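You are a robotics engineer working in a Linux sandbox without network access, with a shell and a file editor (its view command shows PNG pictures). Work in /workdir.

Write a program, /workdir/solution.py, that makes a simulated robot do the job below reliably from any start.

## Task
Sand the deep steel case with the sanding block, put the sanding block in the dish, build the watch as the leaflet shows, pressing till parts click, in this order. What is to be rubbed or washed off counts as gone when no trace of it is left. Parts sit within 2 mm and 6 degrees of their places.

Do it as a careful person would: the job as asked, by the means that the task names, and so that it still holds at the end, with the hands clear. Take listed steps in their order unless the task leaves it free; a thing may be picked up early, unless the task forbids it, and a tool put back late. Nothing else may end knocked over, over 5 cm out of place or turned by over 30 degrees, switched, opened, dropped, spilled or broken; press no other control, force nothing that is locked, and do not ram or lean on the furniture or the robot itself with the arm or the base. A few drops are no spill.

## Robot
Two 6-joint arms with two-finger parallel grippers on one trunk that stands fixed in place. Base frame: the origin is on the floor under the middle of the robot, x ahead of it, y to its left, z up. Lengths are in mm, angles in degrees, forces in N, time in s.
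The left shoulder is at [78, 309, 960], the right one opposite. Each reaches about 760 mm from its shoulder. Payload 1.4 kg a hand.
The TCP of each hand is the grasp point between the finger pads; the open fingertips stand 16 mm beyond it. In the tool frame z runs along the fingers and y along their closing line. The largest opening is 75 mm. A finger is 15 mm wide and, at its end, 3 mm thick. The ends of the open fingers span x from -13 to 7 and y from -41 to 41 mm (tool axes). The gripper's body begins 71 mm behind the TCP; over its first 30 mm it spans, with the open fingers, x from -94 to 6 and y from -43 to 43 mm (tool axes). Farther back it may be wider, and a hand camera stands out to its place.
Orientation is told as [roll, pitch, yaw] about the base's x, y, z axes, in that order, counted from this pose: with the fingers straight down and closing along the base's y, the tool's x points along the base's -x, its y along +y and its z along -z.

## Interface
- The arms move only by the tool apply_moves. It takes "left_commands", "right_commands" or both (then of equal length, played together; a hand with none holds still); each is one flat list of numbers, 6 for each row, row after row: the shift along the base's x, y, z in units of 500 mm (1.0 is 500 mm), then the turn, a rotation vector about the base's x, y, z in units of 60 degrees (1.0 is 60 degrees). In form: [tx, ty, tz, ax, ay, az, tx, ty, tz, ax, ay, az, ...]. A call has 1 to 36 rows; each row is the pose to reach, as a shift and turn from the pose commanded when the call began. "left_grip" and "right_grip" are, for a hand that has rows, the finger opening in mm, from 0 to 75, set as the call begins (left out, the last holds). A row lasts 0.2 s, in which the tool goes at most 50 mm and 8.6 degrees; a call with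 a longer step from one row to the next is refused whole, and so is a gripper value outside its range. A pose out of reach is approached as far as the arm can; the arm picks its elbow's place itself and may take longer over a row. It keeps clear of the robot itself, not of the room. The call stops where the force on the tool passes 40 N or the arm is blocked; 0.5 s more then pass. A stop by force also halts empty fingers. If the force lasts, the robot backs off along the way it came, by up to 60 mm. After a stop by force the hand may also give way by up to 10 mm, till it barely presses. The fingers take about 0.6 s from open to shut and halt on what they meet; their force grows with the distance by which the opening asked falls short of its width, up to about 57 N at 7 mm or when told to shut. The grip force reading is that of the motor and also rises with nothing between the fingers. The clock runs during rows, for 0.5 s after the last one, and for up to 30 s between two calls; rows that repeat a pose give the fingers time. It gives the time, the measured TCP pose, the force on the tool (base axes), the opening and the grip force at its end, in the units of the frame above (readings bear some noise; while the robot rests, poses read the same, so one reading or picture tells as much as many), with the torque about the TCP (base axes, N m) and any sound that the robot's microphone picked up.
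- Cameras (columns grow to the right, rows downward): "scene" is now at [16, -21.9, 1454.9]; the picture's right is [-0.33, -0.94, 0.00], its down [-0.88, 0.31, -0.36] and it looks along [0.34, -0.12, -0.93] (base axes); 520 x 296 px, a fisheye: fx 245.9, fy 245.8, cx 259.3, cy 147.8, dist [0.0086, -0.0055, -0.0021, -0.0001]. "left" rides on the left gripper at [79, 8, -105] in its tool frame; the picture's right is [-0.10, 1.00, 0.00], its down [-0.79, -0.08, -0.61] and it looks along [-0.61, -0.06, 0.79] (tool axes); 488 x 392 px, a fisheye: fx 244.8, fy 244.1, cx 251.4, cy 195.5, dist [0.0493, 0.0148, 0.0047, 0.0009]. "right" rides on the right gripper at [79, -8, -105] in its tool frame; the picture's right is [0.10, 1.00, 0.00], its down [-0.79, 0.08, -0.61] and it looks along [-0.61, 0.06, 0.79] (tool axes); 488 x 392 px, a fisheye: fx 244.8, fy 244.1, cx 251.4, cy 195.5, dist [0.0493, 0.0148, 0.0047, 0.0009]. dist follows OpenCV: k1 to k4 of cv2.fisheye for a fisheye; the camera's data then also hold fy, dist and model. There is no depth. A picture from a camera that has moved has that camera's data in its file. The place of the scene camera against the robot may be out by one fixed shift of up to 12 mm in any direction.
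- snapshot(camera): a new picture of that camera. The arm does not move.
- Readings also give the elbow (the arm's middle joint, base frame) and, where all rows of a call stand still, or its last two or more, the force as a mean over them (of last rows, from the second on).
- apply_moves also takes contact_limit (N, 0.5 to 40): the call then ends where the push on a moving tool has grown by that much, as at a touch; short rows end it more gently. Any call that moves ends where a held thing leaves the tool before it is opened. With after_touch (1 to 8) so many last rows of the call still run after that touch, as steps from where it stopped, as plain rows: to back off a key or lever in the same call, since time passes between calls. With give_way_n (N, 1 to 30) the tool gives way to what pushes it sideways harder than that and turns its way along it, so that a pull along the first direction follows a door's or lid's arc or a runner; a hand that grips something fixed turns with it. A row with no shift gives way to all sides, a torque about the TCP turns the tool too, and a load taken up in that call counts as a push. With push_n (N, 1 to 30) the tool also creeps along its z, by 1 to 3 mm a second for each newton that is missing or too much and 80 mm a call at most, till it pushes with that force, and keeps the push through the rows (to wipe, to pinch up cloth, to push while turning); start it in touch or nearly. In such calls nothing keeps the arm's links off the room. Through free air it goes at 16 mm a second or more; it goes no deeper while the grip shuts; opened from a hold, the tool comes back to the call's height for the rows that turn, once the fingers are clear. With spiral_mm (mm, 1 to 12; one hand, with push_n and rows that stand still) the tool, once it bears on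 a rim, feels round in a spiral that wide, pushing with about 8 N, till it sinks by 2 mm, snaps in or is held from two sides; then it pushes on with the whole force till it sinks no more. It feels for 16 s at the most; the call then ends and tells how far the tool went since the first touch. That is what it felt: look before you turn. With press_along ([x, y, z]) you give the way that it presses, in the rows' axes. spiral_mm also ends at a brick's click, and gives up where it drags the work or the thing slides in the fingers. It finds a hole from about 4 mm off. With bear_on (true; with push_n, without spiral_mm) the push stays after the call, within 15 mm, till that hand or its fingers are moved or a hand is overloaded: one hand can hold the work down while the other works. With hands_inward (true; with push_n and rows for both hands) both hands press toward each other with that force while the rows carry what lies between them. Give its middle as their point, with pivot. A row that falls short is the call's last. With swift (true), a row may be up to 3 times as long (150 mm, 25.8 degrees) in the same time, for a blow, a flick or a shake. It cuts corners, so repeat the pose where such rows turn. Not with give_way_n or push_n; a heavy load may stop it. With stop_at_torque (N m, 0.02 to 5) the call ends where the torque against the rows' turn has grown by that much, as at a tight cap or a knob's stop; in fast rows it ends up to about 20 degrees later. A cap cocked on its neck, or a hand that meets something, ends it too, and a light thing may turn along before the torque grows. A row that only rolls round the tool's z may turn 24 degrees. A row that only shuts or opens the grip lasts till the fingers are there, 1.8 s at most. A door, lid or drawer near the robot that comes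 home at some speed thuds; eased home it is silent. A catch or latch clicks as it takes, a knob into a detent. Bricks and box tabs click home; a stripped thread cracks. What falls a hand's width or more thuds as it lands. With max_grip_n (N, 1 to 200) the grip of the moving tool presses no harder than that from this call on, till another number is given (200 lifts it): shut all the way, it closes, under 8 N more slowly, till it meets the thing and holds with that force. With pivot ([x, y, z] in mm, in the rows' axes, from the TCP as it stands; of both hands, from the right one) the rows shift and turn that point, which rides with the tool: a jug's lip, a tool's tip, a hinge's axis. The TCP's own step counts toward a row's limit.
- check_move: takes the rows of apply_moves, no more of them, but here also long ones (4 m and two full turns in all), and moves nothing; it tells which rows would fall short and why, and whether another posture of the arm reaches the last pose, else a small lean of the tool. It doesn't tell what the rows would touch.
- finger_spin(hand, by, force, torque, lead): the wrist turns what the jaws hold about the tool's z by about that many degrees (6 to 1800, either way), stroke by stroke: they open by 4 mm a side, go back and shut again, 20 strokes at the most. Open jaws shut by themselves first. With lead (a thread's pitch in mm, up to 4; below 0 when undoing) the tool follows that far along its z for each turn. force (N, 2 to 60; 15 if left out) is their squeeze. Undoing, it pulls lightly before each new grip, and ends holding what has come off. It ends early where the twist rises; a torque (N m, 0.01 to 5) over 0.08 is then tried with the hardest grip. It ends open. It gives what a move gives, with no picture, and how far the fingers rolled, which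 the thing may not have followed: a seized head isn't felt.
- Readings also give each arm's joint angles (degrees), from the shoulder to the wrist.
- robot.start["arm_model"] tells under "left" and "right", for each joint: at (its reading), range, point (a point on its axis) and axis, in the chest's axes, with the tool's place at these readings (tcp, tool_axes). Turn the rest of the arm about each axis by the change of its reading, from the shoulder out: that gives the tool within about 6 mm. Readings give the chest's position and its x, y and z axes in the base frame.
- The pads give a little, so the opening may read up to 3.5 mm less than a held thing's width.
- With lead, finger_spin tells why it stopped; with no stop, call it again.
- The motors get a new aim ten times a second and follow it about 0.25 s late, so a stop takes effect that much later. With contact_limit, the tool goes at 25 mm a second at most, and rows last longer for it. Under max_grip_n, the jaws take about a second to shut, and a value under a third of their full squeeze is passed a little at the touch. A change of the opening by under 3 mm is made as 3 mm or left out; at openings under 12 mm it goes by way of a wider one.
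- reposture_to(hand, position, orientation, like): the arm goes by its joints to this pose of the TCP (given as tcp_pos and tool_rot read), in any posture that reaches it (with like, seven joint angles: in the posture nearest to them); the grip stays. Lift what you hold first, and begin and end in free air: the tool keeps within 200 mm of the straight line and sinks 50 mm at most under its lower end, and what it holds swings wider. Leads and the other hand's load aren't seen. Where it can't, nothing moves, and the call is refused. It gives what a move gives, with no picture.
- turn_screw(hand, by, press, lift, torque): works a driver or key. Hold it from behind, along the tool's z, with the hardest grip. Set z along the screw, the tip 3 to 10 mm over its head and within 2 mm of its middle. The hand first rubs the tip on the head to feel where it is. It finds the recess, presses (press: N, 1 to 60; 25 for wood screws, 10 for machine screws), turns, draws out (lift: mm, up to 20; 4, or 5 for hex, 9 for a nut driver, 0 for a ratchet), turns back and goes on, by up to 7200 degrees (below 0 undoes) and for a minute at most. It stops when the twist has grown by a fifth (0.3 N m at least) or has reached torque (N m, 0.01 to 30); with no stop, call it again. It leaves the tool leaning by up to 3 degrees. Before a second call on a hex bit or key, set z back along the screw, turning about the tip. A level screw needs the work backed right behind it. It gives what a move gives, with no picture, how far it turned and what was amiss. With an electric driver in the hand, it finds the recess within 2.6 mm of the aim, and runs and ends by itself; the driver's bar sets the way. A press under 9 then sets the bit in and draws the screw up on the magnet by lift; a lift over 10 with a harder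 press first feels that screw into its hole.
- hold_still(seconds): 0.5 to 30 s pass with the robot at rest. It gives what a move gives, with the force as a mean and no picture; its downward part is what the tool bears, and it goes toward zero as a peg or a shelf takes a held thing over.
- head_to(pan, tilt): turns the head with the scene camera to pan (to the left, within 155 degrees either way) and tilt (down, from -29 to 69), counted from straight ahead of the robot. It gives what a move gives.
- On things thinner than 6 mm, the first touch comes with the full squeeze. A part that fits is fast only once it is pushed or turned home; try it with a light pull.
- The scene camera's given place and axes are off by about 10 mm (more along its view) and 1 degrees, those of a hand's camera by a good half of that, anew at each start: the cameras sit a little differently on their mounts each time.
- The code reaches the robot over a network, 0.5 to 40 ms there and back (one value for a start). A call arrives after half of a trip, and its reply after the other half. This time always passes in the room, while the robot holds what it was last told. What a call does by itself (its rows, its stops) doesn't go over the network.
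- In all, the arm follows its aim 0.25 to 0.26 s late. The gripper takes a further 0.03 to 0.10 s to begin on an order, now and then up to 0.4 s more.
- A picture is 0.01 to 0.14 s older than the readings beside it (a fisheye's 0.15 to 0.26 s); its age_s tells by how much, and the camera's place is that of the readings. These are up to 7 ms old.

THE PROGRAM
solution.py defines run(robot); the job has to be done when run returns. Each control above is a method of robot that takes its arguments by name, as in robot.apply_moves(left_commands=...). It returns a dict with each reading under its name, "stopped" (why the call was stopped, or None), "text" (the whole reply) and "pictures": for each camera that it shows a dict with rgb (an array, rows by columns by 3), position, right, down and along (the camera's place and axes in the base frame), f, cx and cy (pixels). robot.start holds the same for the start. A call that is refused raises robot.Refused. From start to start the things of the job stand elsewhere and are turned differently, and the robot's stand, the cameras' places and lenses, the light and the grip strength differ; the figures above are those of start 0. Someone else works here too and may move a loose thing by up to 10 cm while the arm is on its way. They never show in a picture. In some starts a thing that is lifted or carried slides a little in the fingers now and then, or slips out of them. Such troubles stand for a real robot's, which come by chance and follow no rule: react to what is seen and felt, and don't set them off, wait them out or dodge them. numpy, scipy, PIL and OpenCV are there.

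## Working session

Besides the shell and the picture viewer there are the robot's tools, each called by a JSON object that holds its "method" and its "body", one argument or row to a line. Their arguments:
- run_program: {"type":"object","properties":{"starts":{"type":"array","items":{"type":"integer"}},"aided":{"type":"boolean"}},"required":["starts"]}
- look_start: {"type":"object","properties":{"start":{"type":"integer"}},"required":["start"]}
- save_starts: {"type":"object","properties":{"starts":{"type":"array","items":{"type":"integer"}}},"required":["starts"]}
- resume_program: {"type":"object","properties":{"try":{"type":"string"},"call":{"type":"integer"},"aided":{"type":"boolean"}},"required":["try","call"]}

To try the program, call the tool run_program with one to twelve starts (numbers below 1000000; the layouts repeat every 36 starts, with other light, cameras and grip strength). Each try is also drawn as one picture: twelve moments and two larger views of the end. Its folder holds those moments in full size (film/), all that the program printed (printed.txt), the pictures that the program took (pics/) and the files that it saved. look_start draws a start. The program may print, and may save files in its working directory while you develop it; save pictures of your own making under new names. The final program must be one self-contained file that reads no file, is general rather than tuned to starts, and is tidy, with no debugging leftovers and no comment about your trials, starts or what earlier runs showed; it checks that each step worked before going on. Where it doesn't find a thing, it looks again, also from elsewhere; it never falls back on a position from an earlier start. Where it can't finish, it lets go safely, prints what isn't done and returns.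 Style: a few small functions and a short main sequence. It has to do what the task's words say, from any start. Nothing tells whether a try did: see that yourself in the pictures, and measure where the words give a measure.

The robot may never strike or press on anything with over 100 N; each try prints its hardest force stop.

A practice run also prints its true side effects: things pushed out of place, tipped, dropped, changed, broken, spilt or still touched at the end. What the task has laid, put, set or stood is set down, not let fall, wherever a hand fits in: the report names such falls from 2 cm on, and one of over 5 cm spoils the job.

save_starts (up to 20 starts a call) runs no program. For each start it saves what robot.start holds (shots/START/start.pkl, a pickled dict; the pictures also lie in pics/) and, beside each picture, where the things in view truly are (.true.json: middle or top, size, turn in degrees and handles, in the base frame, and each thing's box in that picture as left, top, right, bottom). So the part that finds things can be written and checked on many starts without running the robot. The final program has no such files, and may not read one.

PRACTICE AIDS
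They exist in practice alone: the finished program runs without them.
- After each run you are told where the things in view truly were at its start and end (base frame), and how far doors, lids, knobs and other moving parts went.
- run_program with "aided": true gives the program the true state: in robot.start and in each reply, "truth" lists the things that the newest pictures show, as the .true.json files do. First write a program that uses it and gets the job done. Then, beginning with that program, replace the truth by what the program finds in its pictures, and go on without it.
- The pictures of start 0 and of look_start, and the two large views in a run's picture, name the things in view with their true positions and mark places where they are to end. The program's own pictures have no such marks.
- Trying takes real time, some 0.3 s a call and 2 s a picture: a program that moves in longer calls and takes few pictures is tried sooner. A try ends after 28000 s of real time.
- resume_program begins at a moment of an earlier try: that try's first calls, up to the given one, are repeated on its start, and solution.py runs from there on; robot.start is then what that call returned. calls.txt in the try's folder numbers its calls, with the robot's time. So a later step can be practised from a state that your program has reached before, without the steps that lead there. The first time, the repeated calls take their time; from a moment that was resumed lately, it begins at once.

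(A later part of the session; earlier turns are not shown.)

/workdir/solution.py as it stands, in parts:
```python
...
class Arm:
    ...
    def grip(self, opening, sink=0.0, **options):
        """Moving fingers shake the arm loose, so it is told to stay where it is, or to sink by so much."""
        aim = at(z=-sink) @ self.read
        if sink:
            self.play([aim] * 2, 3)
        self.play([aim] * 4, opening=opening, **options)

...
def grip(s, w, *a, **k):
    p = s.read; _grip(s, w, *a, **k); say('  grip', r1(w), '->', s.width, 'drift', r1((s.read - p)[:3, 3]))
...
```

```bash
cd /workdir && ./mk.sh && awk 'length>120' solution.py; python3 -m pyflakes solution.py 2>&1 | head; sed -n 60,107p src/10_geometry.py; sed -n 1,50p src/20_shapes.py; cat src/30_view.py src/35_search.py
```

```text
1796 solution.py
python3.13: No module named pyflakes

def lean_of(tool):
    return -np.degrees(np.arcsin(tool[..., 2, 0]))


def levelled(pose, z=None):
    return at(pose[0, 3], pose[1, 3], pose[2, 3] if z is None else z, yaw_of(pose))


def carry(pose, points):
    return np.asarray(points, float) @ pose[:3, :3].T + pose[:3, 3]


def wrap(angle):
    return (angle + 180) % 360 - 180


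def apart(a, b):
    """Distance of two frames, seen from above."""
    return norm(a[:2, 3] - b[:2, 3])


def unmoved(a, b):
    return apart(a, b) + 20 * norm(a[:2, 0] - b[:2, 0]) < 7


def between(start, end, share):
    return frame(turn(share * turn_of(end @ inv(start))) @ start[:3, :3],
                 start[:3, 3] + share * (end[:3, 3] - start[:3, 3]))


def polar(radius, angle):
    return radius * np.array([np.cos(np.radians(angle)), np.sin(np.radians(angle))])


def rect(x0, x1, y0, y1):
    return np.array([[x0, y0], [x1, y0], [x1, y1], [x0, y1]], float)


def rounded(half_x, half_y, radius, steps=5):
    angles = np.radians([90 * (corner + share) for corner in range(4) for share in np.linspace(0, 1, steps)])
    centres = np.repeat([[1, 1], [-1, 1], [-1, -1], [1, -1]], steps, 0) * [half_x - radius, half_y - radius]
    return centres + radius * np.c_[np.cos(angles), np.sin(angles)]


def disc(radius, x=0.0, y=0.0, sides=48):
    angles = np.arange(sides) * 2 * np.pi / sides
    return [x, y] + radius / np.cos(np.pi / sides) * np.c_[np.cos(angles), np.sin(angles)]


# ------------------------------------------------------------------ shapes

# How the colour changes from outside an edge to inside it
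YELLOW, WOOD, BLUE, WHITE = (.5, .5, -1), (.7, 0, -.7), (-.8, 0, .4), (0, .2, .6)
LIGHT, DARK, PLATE, LEATHER = (.33, .33, .33), (-.33, -.33, -.33), (0, 0, -1), (.7, -1, -.1)
STEEL, LUG, CHINA, GOLD, EITHER = (-.5, -.5, 1), (-.3, -.3, 1), (.7, .2, -.3), (.6, .4, -.2), (0, 0, 0)
VEIL = (130, 135, 130)  # not a change, but the colour that the glass draws its background to


def prism_edges(outline, foot, top, rim=None, crease=None, base=None, gap=2.5):
    """Samples of a prism's top outline, of its top edges seen from the front and of its foot.

    Each row holds a point, its tangent, two normals (the edge shows where just one of them faces
    the camera), the way out and the colour change.
    """
    rows = []
    for start, end in zip(outline, np.roll(outline, -1, 0)):
        along = np.r_[(end - start) / norm(end - start), 0]
        out = np.cross(along, UP)
        count = max(1, round(norm(end - start) / gap))
        for share in (np.arange(count) + .5) / count:
            point = start + share * (end - start)
            kinds = ((top, UP, out, out + UP, rim), (top, UP, -out, out, crease), (foot, out, -UP, out - UP, base))
            rows += [[*point, z, *along, *one, *other, *way, *colour]
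                     for z, one, other, way, colour in kinds if colour]
    return np.reshape(rows, (-1, 18))


def flat_edges(outline, z, colour, gap=2.5):
    """Samples of an outline that is drawn on a level face."""
    return prism_edges(outline, z, z, colour, colour, gap=gap)


def line_edges(start, end, z, colour, half_width=.7):
    """Samples of both sides of a thin line on a level face."""
    side = np.subtract(end, start)[::-1] * [1, -1] * half_width / norm(np.subtract(end, start))
    return flat_edges(np.array([start + side, end + side, end - side, start - side]), z, colour, 2)


def moved(edges, pose):
    return np.c_[carry(pose, edges[:, :3]), edges[:, 3:15] @ np.kron(np.eye(4), pose[:3, :3].T), edges[:, 15:]]


class Prism:
    """A convex solid, given by its outline (counterclockwise) and heights, and the edges it shows."""

    def __init__(self, outline, foot, top, *colours, **options):
        self.edges = prism_edges(outline, foot, top, *colours, **options)


# ------------------------------------------------------------------ pictures

TABLE_COLOUR = np.array([130.0, 152.0, 182.0])  # pictures are balanced so that the table looks like this
# Each material's log(red / green), log(blue / green) and log(green), and how much these vary
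MATERIALS = {"table": ((-.13, .16, 5.0), (.04, .05, .35)), "yellow": ((.02, -.7, 5.3), (.08, .2, .4)),
             "dark": ((-.03, .05, 4.4), (.04, .07, .3)), "wood": ((.14, -.19, 4.85), (.045, .055, .6)),
             "leather": ((.165, -.03, 4.3), (.05, .045, .35)), "white": ((-.03, .03, 5.45), (.04, .05, .2)),
             "blue": ((-.3, .45, 4.4), (.11, .13, .35)), "grey": ((.02, -.07, 5.0), (.04, .05, .15))}


def colour_balance(view):
    """The gain that gives the table, the bluest of the large things in view, its colour."""
    colours = view.picture["rgb"][view.hidden == 0] + 1.0
    colours = colours[colours.sum(1) > 200]
    blueness = (colours[:, 2] - colours[:, 0]) / colours.sum(1)
    return TABLE_COLOUR / np.median(colours[blueness > np.percentile(blueness, 85)], 0)


def camera_pose(picture):
    left, _, right = np.linalg.svd(np.array([picture["right"], picture["down"], picture["along"]]).T)
    return frame(left @ right, picture["position"])


class Fit(NamedTuple):
    quality: float  # the share of the thing's edges that show at this pose
    pose: np.ndarray
    certainty: np.ndarray = None  # the inverse of the pose's covariance


def best_of(fits):
    return max(fits, key=lambda fit: fit.quality, default=Fit(0.0, None))


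class View:
    """A fisheye picture with the camera's pose in the room."""

    def __init__(self, picture, pose, balance=1.0, angles=None):
        self.picture, self.pose, self.balance, self.angles = picture, pose, balance, angles
        self.things = []  # those that were seen in it
        self.hidden = (cv2.blur(picture["rgb"].max(2), (5, 5)) < 4).astype(np.uint8)
        self.hidden = cv2.dilate(self.hidden, np.ones((9, 9)))

    @cached_property
    def rgb(self):
        return (self.picture["rgb"] * self.balance).astype(np.float32)

    @cached_property
    def materials(self):
        """For each material, how likely each pixel is of it."""
        red, green, blue = np.log(cv2.GaussianBlur(self.rgb, (0, 0), .6) + 8).transpose(2, 0, 1)
        colour = np.dstack([red - green, blue - green, green])
        likeness = np.array([(1 + (((colour - mean) / spread) ** 2).sum(2) / 4) ** -3
                             for mean, spread in MATERIALS.values()], np.float32)
        return dict(zip(MATERIALS, likeness / (likeness.sum(0) + .004)))

    def project(self, points):
        lens, local = self.picture, carry(inv(self.pose), points)
        radius = np.hypot(local[..., 0], local[..., 1]) + 1e-12
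        angle = np.arctan2(radius, local[..., 2])
        scale = angle * np.polyval([*lens["dist"][::-1], 1], angle ** 2) / radius
        return local[..., :2] * scale[..., None] * [lens["f"], lens["fy"]] + [lens["cx"], lens["cy"]]

    def hide(self, corners):
        hull = cv2.convexHull(np.round(self.project(corners)).astype(np.int32))
        cv2.fillConvexPoly(self.hidden, hull, 1)
        cv2.polylines(self.hidden, [hull], True, 1, 4)

    def shows(self, pixels):
        column, row = np.moveaxis(np.round(pixels).astype(int), -1, 0)
        rows, columns = self.hidden.shape
        inside = (column > 3) & (column < columns - 4) & (row > 3) & (row < rows - 4)
        return inside & (self.hidden[row * inside, column * inside] == 0)

    def sharpness(self, points):
        """How many pixels a square millimetre of a level face covers there."""
        sight = self.pose[:3, 3] - points
        return self.shows(self.project(points)) * self.picture["f"] ** 2 * sight[..., 2] / norm(sight, axis=-1) ** 3

    def sample(self, pixels, image=None):
        return cv2.remap(self.rgb if image is None else image, pixels.astype(np.float32), None, cv2.INTER_CUBIC,
                         borderMode=cv2.BORDER_REPLICATE)

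    def visible_edges(self, thing, pose, others):
        """The thing's edge samples that the camera can see, and how many it could see at best."""
        eye = carry(inv(pose), self.pose[:3, 3])
        sight = thing.edges[:, :3] - eye
        edges = thing.edges[(thing.edges[:, 6:9] * sight).sum(1) * (thing.edges[:, 9:12] * sight).sum(1) < 0]
        for solid in thing.solids:
            edges = edges[~solid.hides(edges[:, :3], eye, -.4)]
        possible = len(edges)
        edges = edges[self.shows(self.project(carry(pose, edges[:, :3])))]
        for other in others:
            back = inv(other.pose)
            for solid in other.solids:
                edges = edges[~solid.hides(carry(back @ pose, edges[:, :3]), carry(back, self.pose[:3, 3]), -.3)]
        return edges, possible

    def contrasts(self, edges, pose, reach):
        """Each edge sample's pixel and normal, and how strongly the edge shows at steps along that normal."""
        points = carry(pose, edges[:, :3])
        pixels = self.project(points)
        along, out = (self.project(points + .1 * edges[:, k:k + 3] @ pose[:3, :3].T) - pixels for k in (3, 12))
        along /= norm(along, axis=1)[:, None] + 1e-12
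        normal = along[:, ::-1] * [1, -1]
        normal *= np.sign((out * normal).sum(1))[:, None]
        steps = np.arange(-reach - 2.5, reach + 2.6, .5)
        line = pixels[:, None] + steps[:, None] * normal[:, None]
        profile = np.mean([self.sample(line + side * along[:, None]) for side in (-1.3, 0, 1.3)], 0)
        colour, blur = edges[:, None, 15:], 1.0
        if colour.max() > 2:
            hue, light = colour - colour.mean(2, keepdims=True), profile.mean(2, keepdims=True)
            hue = hue - profile + light
            colour, blur = 2 * hue / (norm(hue, axis=2, keepdims=True) + 10) + np.interp(light, [55, 100], [.8, 0]), 2.0
        change = -2 * gaussian_filter1d(profile, blur, axis=1, order=1, mode="nearest")
        return pixels, normal, steps, np.where(colour.any(2), (change * colour).sum(2), norm(change, axis=2) / 1.7)

    def trace(self, edges, pose, reach):
        """Looks for each edge sample within so many pixels: gives its place, normal and strength."""
        pixels, normal, steps, score = self.contrasts(edges, pose, reach)
        peaks = np.maximum(score, 0) * (score >= np.roll(score, 1, 1)) * (score > np.roll(score, -1, 1))
        best = 4 + np.argmax((np.sqrt(peaks) * np.exp(-.5 * (steps / reach) ** 2))[:, 4:-4], 1)
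        rows = np.arange(len(best))
        before, peak, after = (score[rows, best + k] for k in (-1, 0, 1))
        fine = np.clip(.5 * (before - after) / np.minimum(before - 2 * peak + after, -1e-6), -1, 1)
        return pixels + (steps[best] + .5 * fine)[:, None] * normal, normal, peaks[rows, best]

    def vote(self, thing, guess, others):
        """Shifts and turns a guess in its own plane to where most edges show."""
        edges, _ = self.visible_edges(thing, guess, others)
        if len(edges) < 6:
            return guess
        pixels, normal, steps, score = self.contrasts(edges, guess, max(2 * thing.span[0], thing.span[2]) + 2)
        centred = guess @ at(*thing.centre)
        rates = [((self.project(carry(centred @ at(*unit), edges[:, :3] - thing.centre)) - pixels) * normal).sum(1)
                 for unit in np.eye(4)[[0, 1, 3]]]
        moves = np.stack(np.meshgrid(*(np.arange(-most, most + .1, .5) for most in thing.span)), -1).reshape(-1, 3)
        index = np.clip(2 * (moves @ rates - steps[0]) + .5, 0, len(steps) - 1).astype(int)
        support = np.tanh(score.clip(0) / 8)[np.arange(len(edges)), index].sum(1)
        x, y, yaw = moves[np.argmax(support * (1 - .06 * ((moves / np.maximum(thing.span, 1)) ** 2).sum(1)))]
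        return centred @ at(x, y, 0, yaw) @ at(*-thing.centre)

    def fit(self, thing, guess, spread, reaches=(5, 3, 2, 2), others=(), least=.35):
        """Fits the thing's edges; spread is the doubt of the guess (shifts, then turns, in its axes).

        The quality suffers where less than the least share of the edges is in sight.
        """
        state, doubt = np.zeros(6), np.array(spread, float) ** -2

        def pose(values):
            return guess @ frame(turn(values[3:]), values[:3])

        def misses(values):
            return ((self.project(carry(pose(values), edges[:, :3])) - pixels) * normal).sum(1)

        for reach in reaches:
            edges, possible = self.visible_edges(thing, pose(state), others)
            if len(edges) < 6:
                return Fit(0.0, guess, np.diag(doubt))
            pixels, normal, strength = self.trace(edges, pose(state), reach)
            for _ in range(4):
                miss = misses(state)
                slope = np.array([misses(state + 1e-3 * unit) - miss for unit in np.eye(6)]) * 1e3
                weight = np.clip(strength / 8, 0, 1) ** 2 / (1 + (4 * miss / reach) ** 2) ** 2 * 4 / reach ** 2
                certainty = slope * weight @ slope.T + np.diag(doubt)
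                state -= np.linalg.solve(certainty, slope @ (weight * miss) + doubt * state)
        found = (abs(misses(state)) < .8) & (strength > 3)
        return Fit(found.sum() / max(len(found), least * possible), pose(state), certainty)


# ------------------------------------------------------------------ searching

CELL = 2.0
GRID = np.stack(np.meshgrid(np.arange(100, 800, CELL), np.arange(-650, 550, CELL), indexing="ij"), -1)


def cells(points):
    """Indices of the map's cells under these points."""
    index = np.clip((points[..., :2] - GRID[0, 0]) / CELL + .5, 0, np.subtract(GRID.shape[:2], 1)).astype(int)
    return index[..., 0], index[..., 1]


def level(z):
    return np.dstack([GRID, np.full(GRID.shape[:2], z)])


def agreement(thing, shares):
    """How well the shares of the materials along a thing's outlines agree with its looks."""
    return np.prod([share if wanted else (1 - .7 * share) ** 2 for (*_, wanted), share in zip(thing.looks, shares)], 0)


def by_colours(view, thing, pixels, clear):
    """Rows of x, y, yaw and how well the colours there agree with the thing's looks; pixels are those of the map."""
    maps = {material: np.where(clear, view.sample(pixels, view.materials[material]), .3)
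            for material, *_ in thing.looks}
    material, points, _ = thing.looks[0]
    starts = GRID[maps[material] > .5]
    starts, found = starts[::len(starts) // 2500 + 1], []
    for yaw in thing.yaws:
        spin = turn([0, 0, yaw])[:2, :2].T
        origins = starts - points[0] @ spin
        shares = [maps[material][cells(origins[:, None] + spots @ spin)].mean(1) for material, spots, _ in thing.looks]
        found.append(np.c_[origins, np.full(len(origins), yaw), agreement(thing, shares)])
    return np.vstack(found)


def slopes(picture):
    """A map's gradients, as complex numbers."""
    picture = cv2.GaussianBlur(picture, (0, 0), .6)
    return np.gradient(picture, axis=0) + 1j * np.gradient(picture, axis=1)


def circled(directions, radius, order):
    """How well a map of directions points to each cell from a circle round it; with order 2, to it or away."""
    offsets = CELL * (np.arange(-14, 15)[:, None] + 1j * np.arange(-14, 15))
    band = np.exp(-(abs(offsets) - radius) ** 2 / 4)
    return fftconvolve(directions, band / band.sum() * np.exp(-1j * order * np.angle(offsets)), "same").real


def by_roundness(view, thing, pixels, clear):
    """The same for a round part that shines or is clear: how well the edges there follow its outline."""
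    picture = view.sample(pixels)
    slope = slopes(picture - .85 * picture.mean(2, keepdims=True))
    scores = circled(clear * (slope ** 2).sum(2) / ((abs(slope) ** 2).sum(2) + 1.5), thing.width / 2, 2)
    return np.dstack([GRID, 0 * scores, scores])[scores > .3]


def glass_on_table(view):
    """On the bare table the glass shows only by a faint step to green, which runs all round its rim."""
    points = level(TABLE + 2.5)
    pixels = view.project(points)
    table = view.sample(pixels, cv2.erode(cv2.blur(view.materials["table"], (5, 5)), np.ones((3, 3)))) > .5
    slope = slopes(view.sample(pixels, cv2.GaussianBlur(np.log(view.rgb + 8) @ np.float32([-25, 100, -75]), (0, 0), 1)))
    scores = circled(table * (view.sharpness(points) > .15) * slope / np.sqrt(abs(slope) ** 2 + .04), 20.5, 1).clip(0)
    near = norm(GRID - GRID.reshape(-1, 2)[scores.argmax()], axis=2) < 5
    return Fit(scores.max() ** 2, at(*np.average(GRID[near], 0, scores[near] ** 6 + 1e-9), TABLE))


def likely_poses(view, thing, z):
    """A few poses at this height where the view looks most like the thing."""
    points, best = level(z + thing.height), []
    method = by_colours if thing.looks else by_roundness
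    found = method(view, thing, view.project(points), view.sharpness(points) > .15)
    while len(best) < 6 and found[:, 3].max(initial=0) > .12:
        x, y, yaw, score = found[found[:, 3].argmax()]
        best.append(Fit(score * min(view.sharpness(np.array([[x, y, z]]))[0], 1) ** .3, at(x, y, z, yaw)))
        found = found[(norm(found[:, :2] - [x, y], axis=1) > 12) | (abs(wrap(found[:, 2] - yaw)) > 40)]
    return best


def height_map(things):
    """How high these things stand over the table."""
    heights = np.zeros(GRID.shape[:2], np.float32)
    solids = [carry(thing.pose, solid.corners) for thing in things for solid in thing.solids]
    for corners in sorted(solids, key=lambda corners: corners[:, 2].mean()):
        outline = np.round((corners[:, 1::-1] - GRID[0, 0, ::-1]) / CELL * 16).astype(np.int32)
        cv2.fillConvexPoly(heights, cv2.convexHull(outline), max(corners[1::2, 2].mean() - TABLE, 1), shift=4)
    return heights


def resting(thing, pose, heights):
    """The pose in which the thing rests on these heights, under or over its given one."""
    middle = thing.edges[:, :2].mean(0)
    sole = np.vstack([(thing.edges[:, :2] - middle) * share for share in (.5, .95)])
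    centre = levelled(pose @ at(*middle), TABLE)
    under = heights[cells(carry(centre, np.c_[sole, 0 * sole[:, 0]]))]
    bounds = (-.6, .6), (-.6, .6), (0, None)
    rise_x, rise_y, z = linprog([0, 0, 1], -np.c_[sole, np.ones(len(sole))], -under, bounds=bounds).x
    return centre @ frame(turn(np.degrees(np.arctan([rise_y, -rise_x, 0]))), z * UP) @ at(*-middle)


def likeness(view, thing, pose):
    """How well the colours at this pose agree with the thing's looks; what is hidden counts half in its favour."""
    shares = []
    for material, points, wanted in thing.looks:
        pixels = view.project(carry(pose, np.c_[points, np.full(len(points), thing.height)]))
        seen = view.sample(pixels[None], view.materials[material])[0, view.shows(pixels)].clip(0, 1)
        shares.append((seen.sum() + (.7 if wanted else .1)) / (len(seen) + 1))
    return np.sqrt(agreement(thing, shares))


def golden(view, pose):
    """The share of the bezel's top that is of its colour."""
    pixels = view.project(carry(pose, np.insert(disc(20.7), 2, 6.7, 1)))
    shares = view.sample(pixels[None], view.materials["wood"] + view.materials["yellow"])[0, view.shows(pixels)]
    return shares.sum() / max(len(shares), 1)


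def turned_to_twelve(view, pose):
    """The dial's pose with y toward twelve o'clock, from its hands at ten past ten and its ring of numerals."""
    def brightness(marks):
        radius, angle, z = np.transpose(marks)
        angles = np.radians(yaws[:, None] + angle)
        points = np.dstack([radius * np.cos(angles), radius * np.sin(angles), z + 0 * angles])
        pixels = view.project(carry(pose, points))
        shown = view.shows(pixels)
        return (view.sample(pixels)[..., 0] * shown).sum(1) / np.maximum(shown.sum(1), 1)

    yaws = np.arange(0, 360, .5)
    hands = brightness([(radius, angle, 6.8) for radius in range(3, 10) for angle in (30, 145)])
    numerals = brightness([(radius, angle, 6.35) for radius in (11.7, 12.7, 13.7) for angle in range(0, 360, 30)])
    return pose @ at(yaw=yaws[np.argmax(gaussian_filter1d(hands + 3 * numerals, 4, mode="wrap"))])
```

```bash
cd /workdir && cp solution.py /tmp/clean_076.py && rm -rf /tmp/src_076 && cp -r src /tmp/src_076
```

```text
(no output)
```

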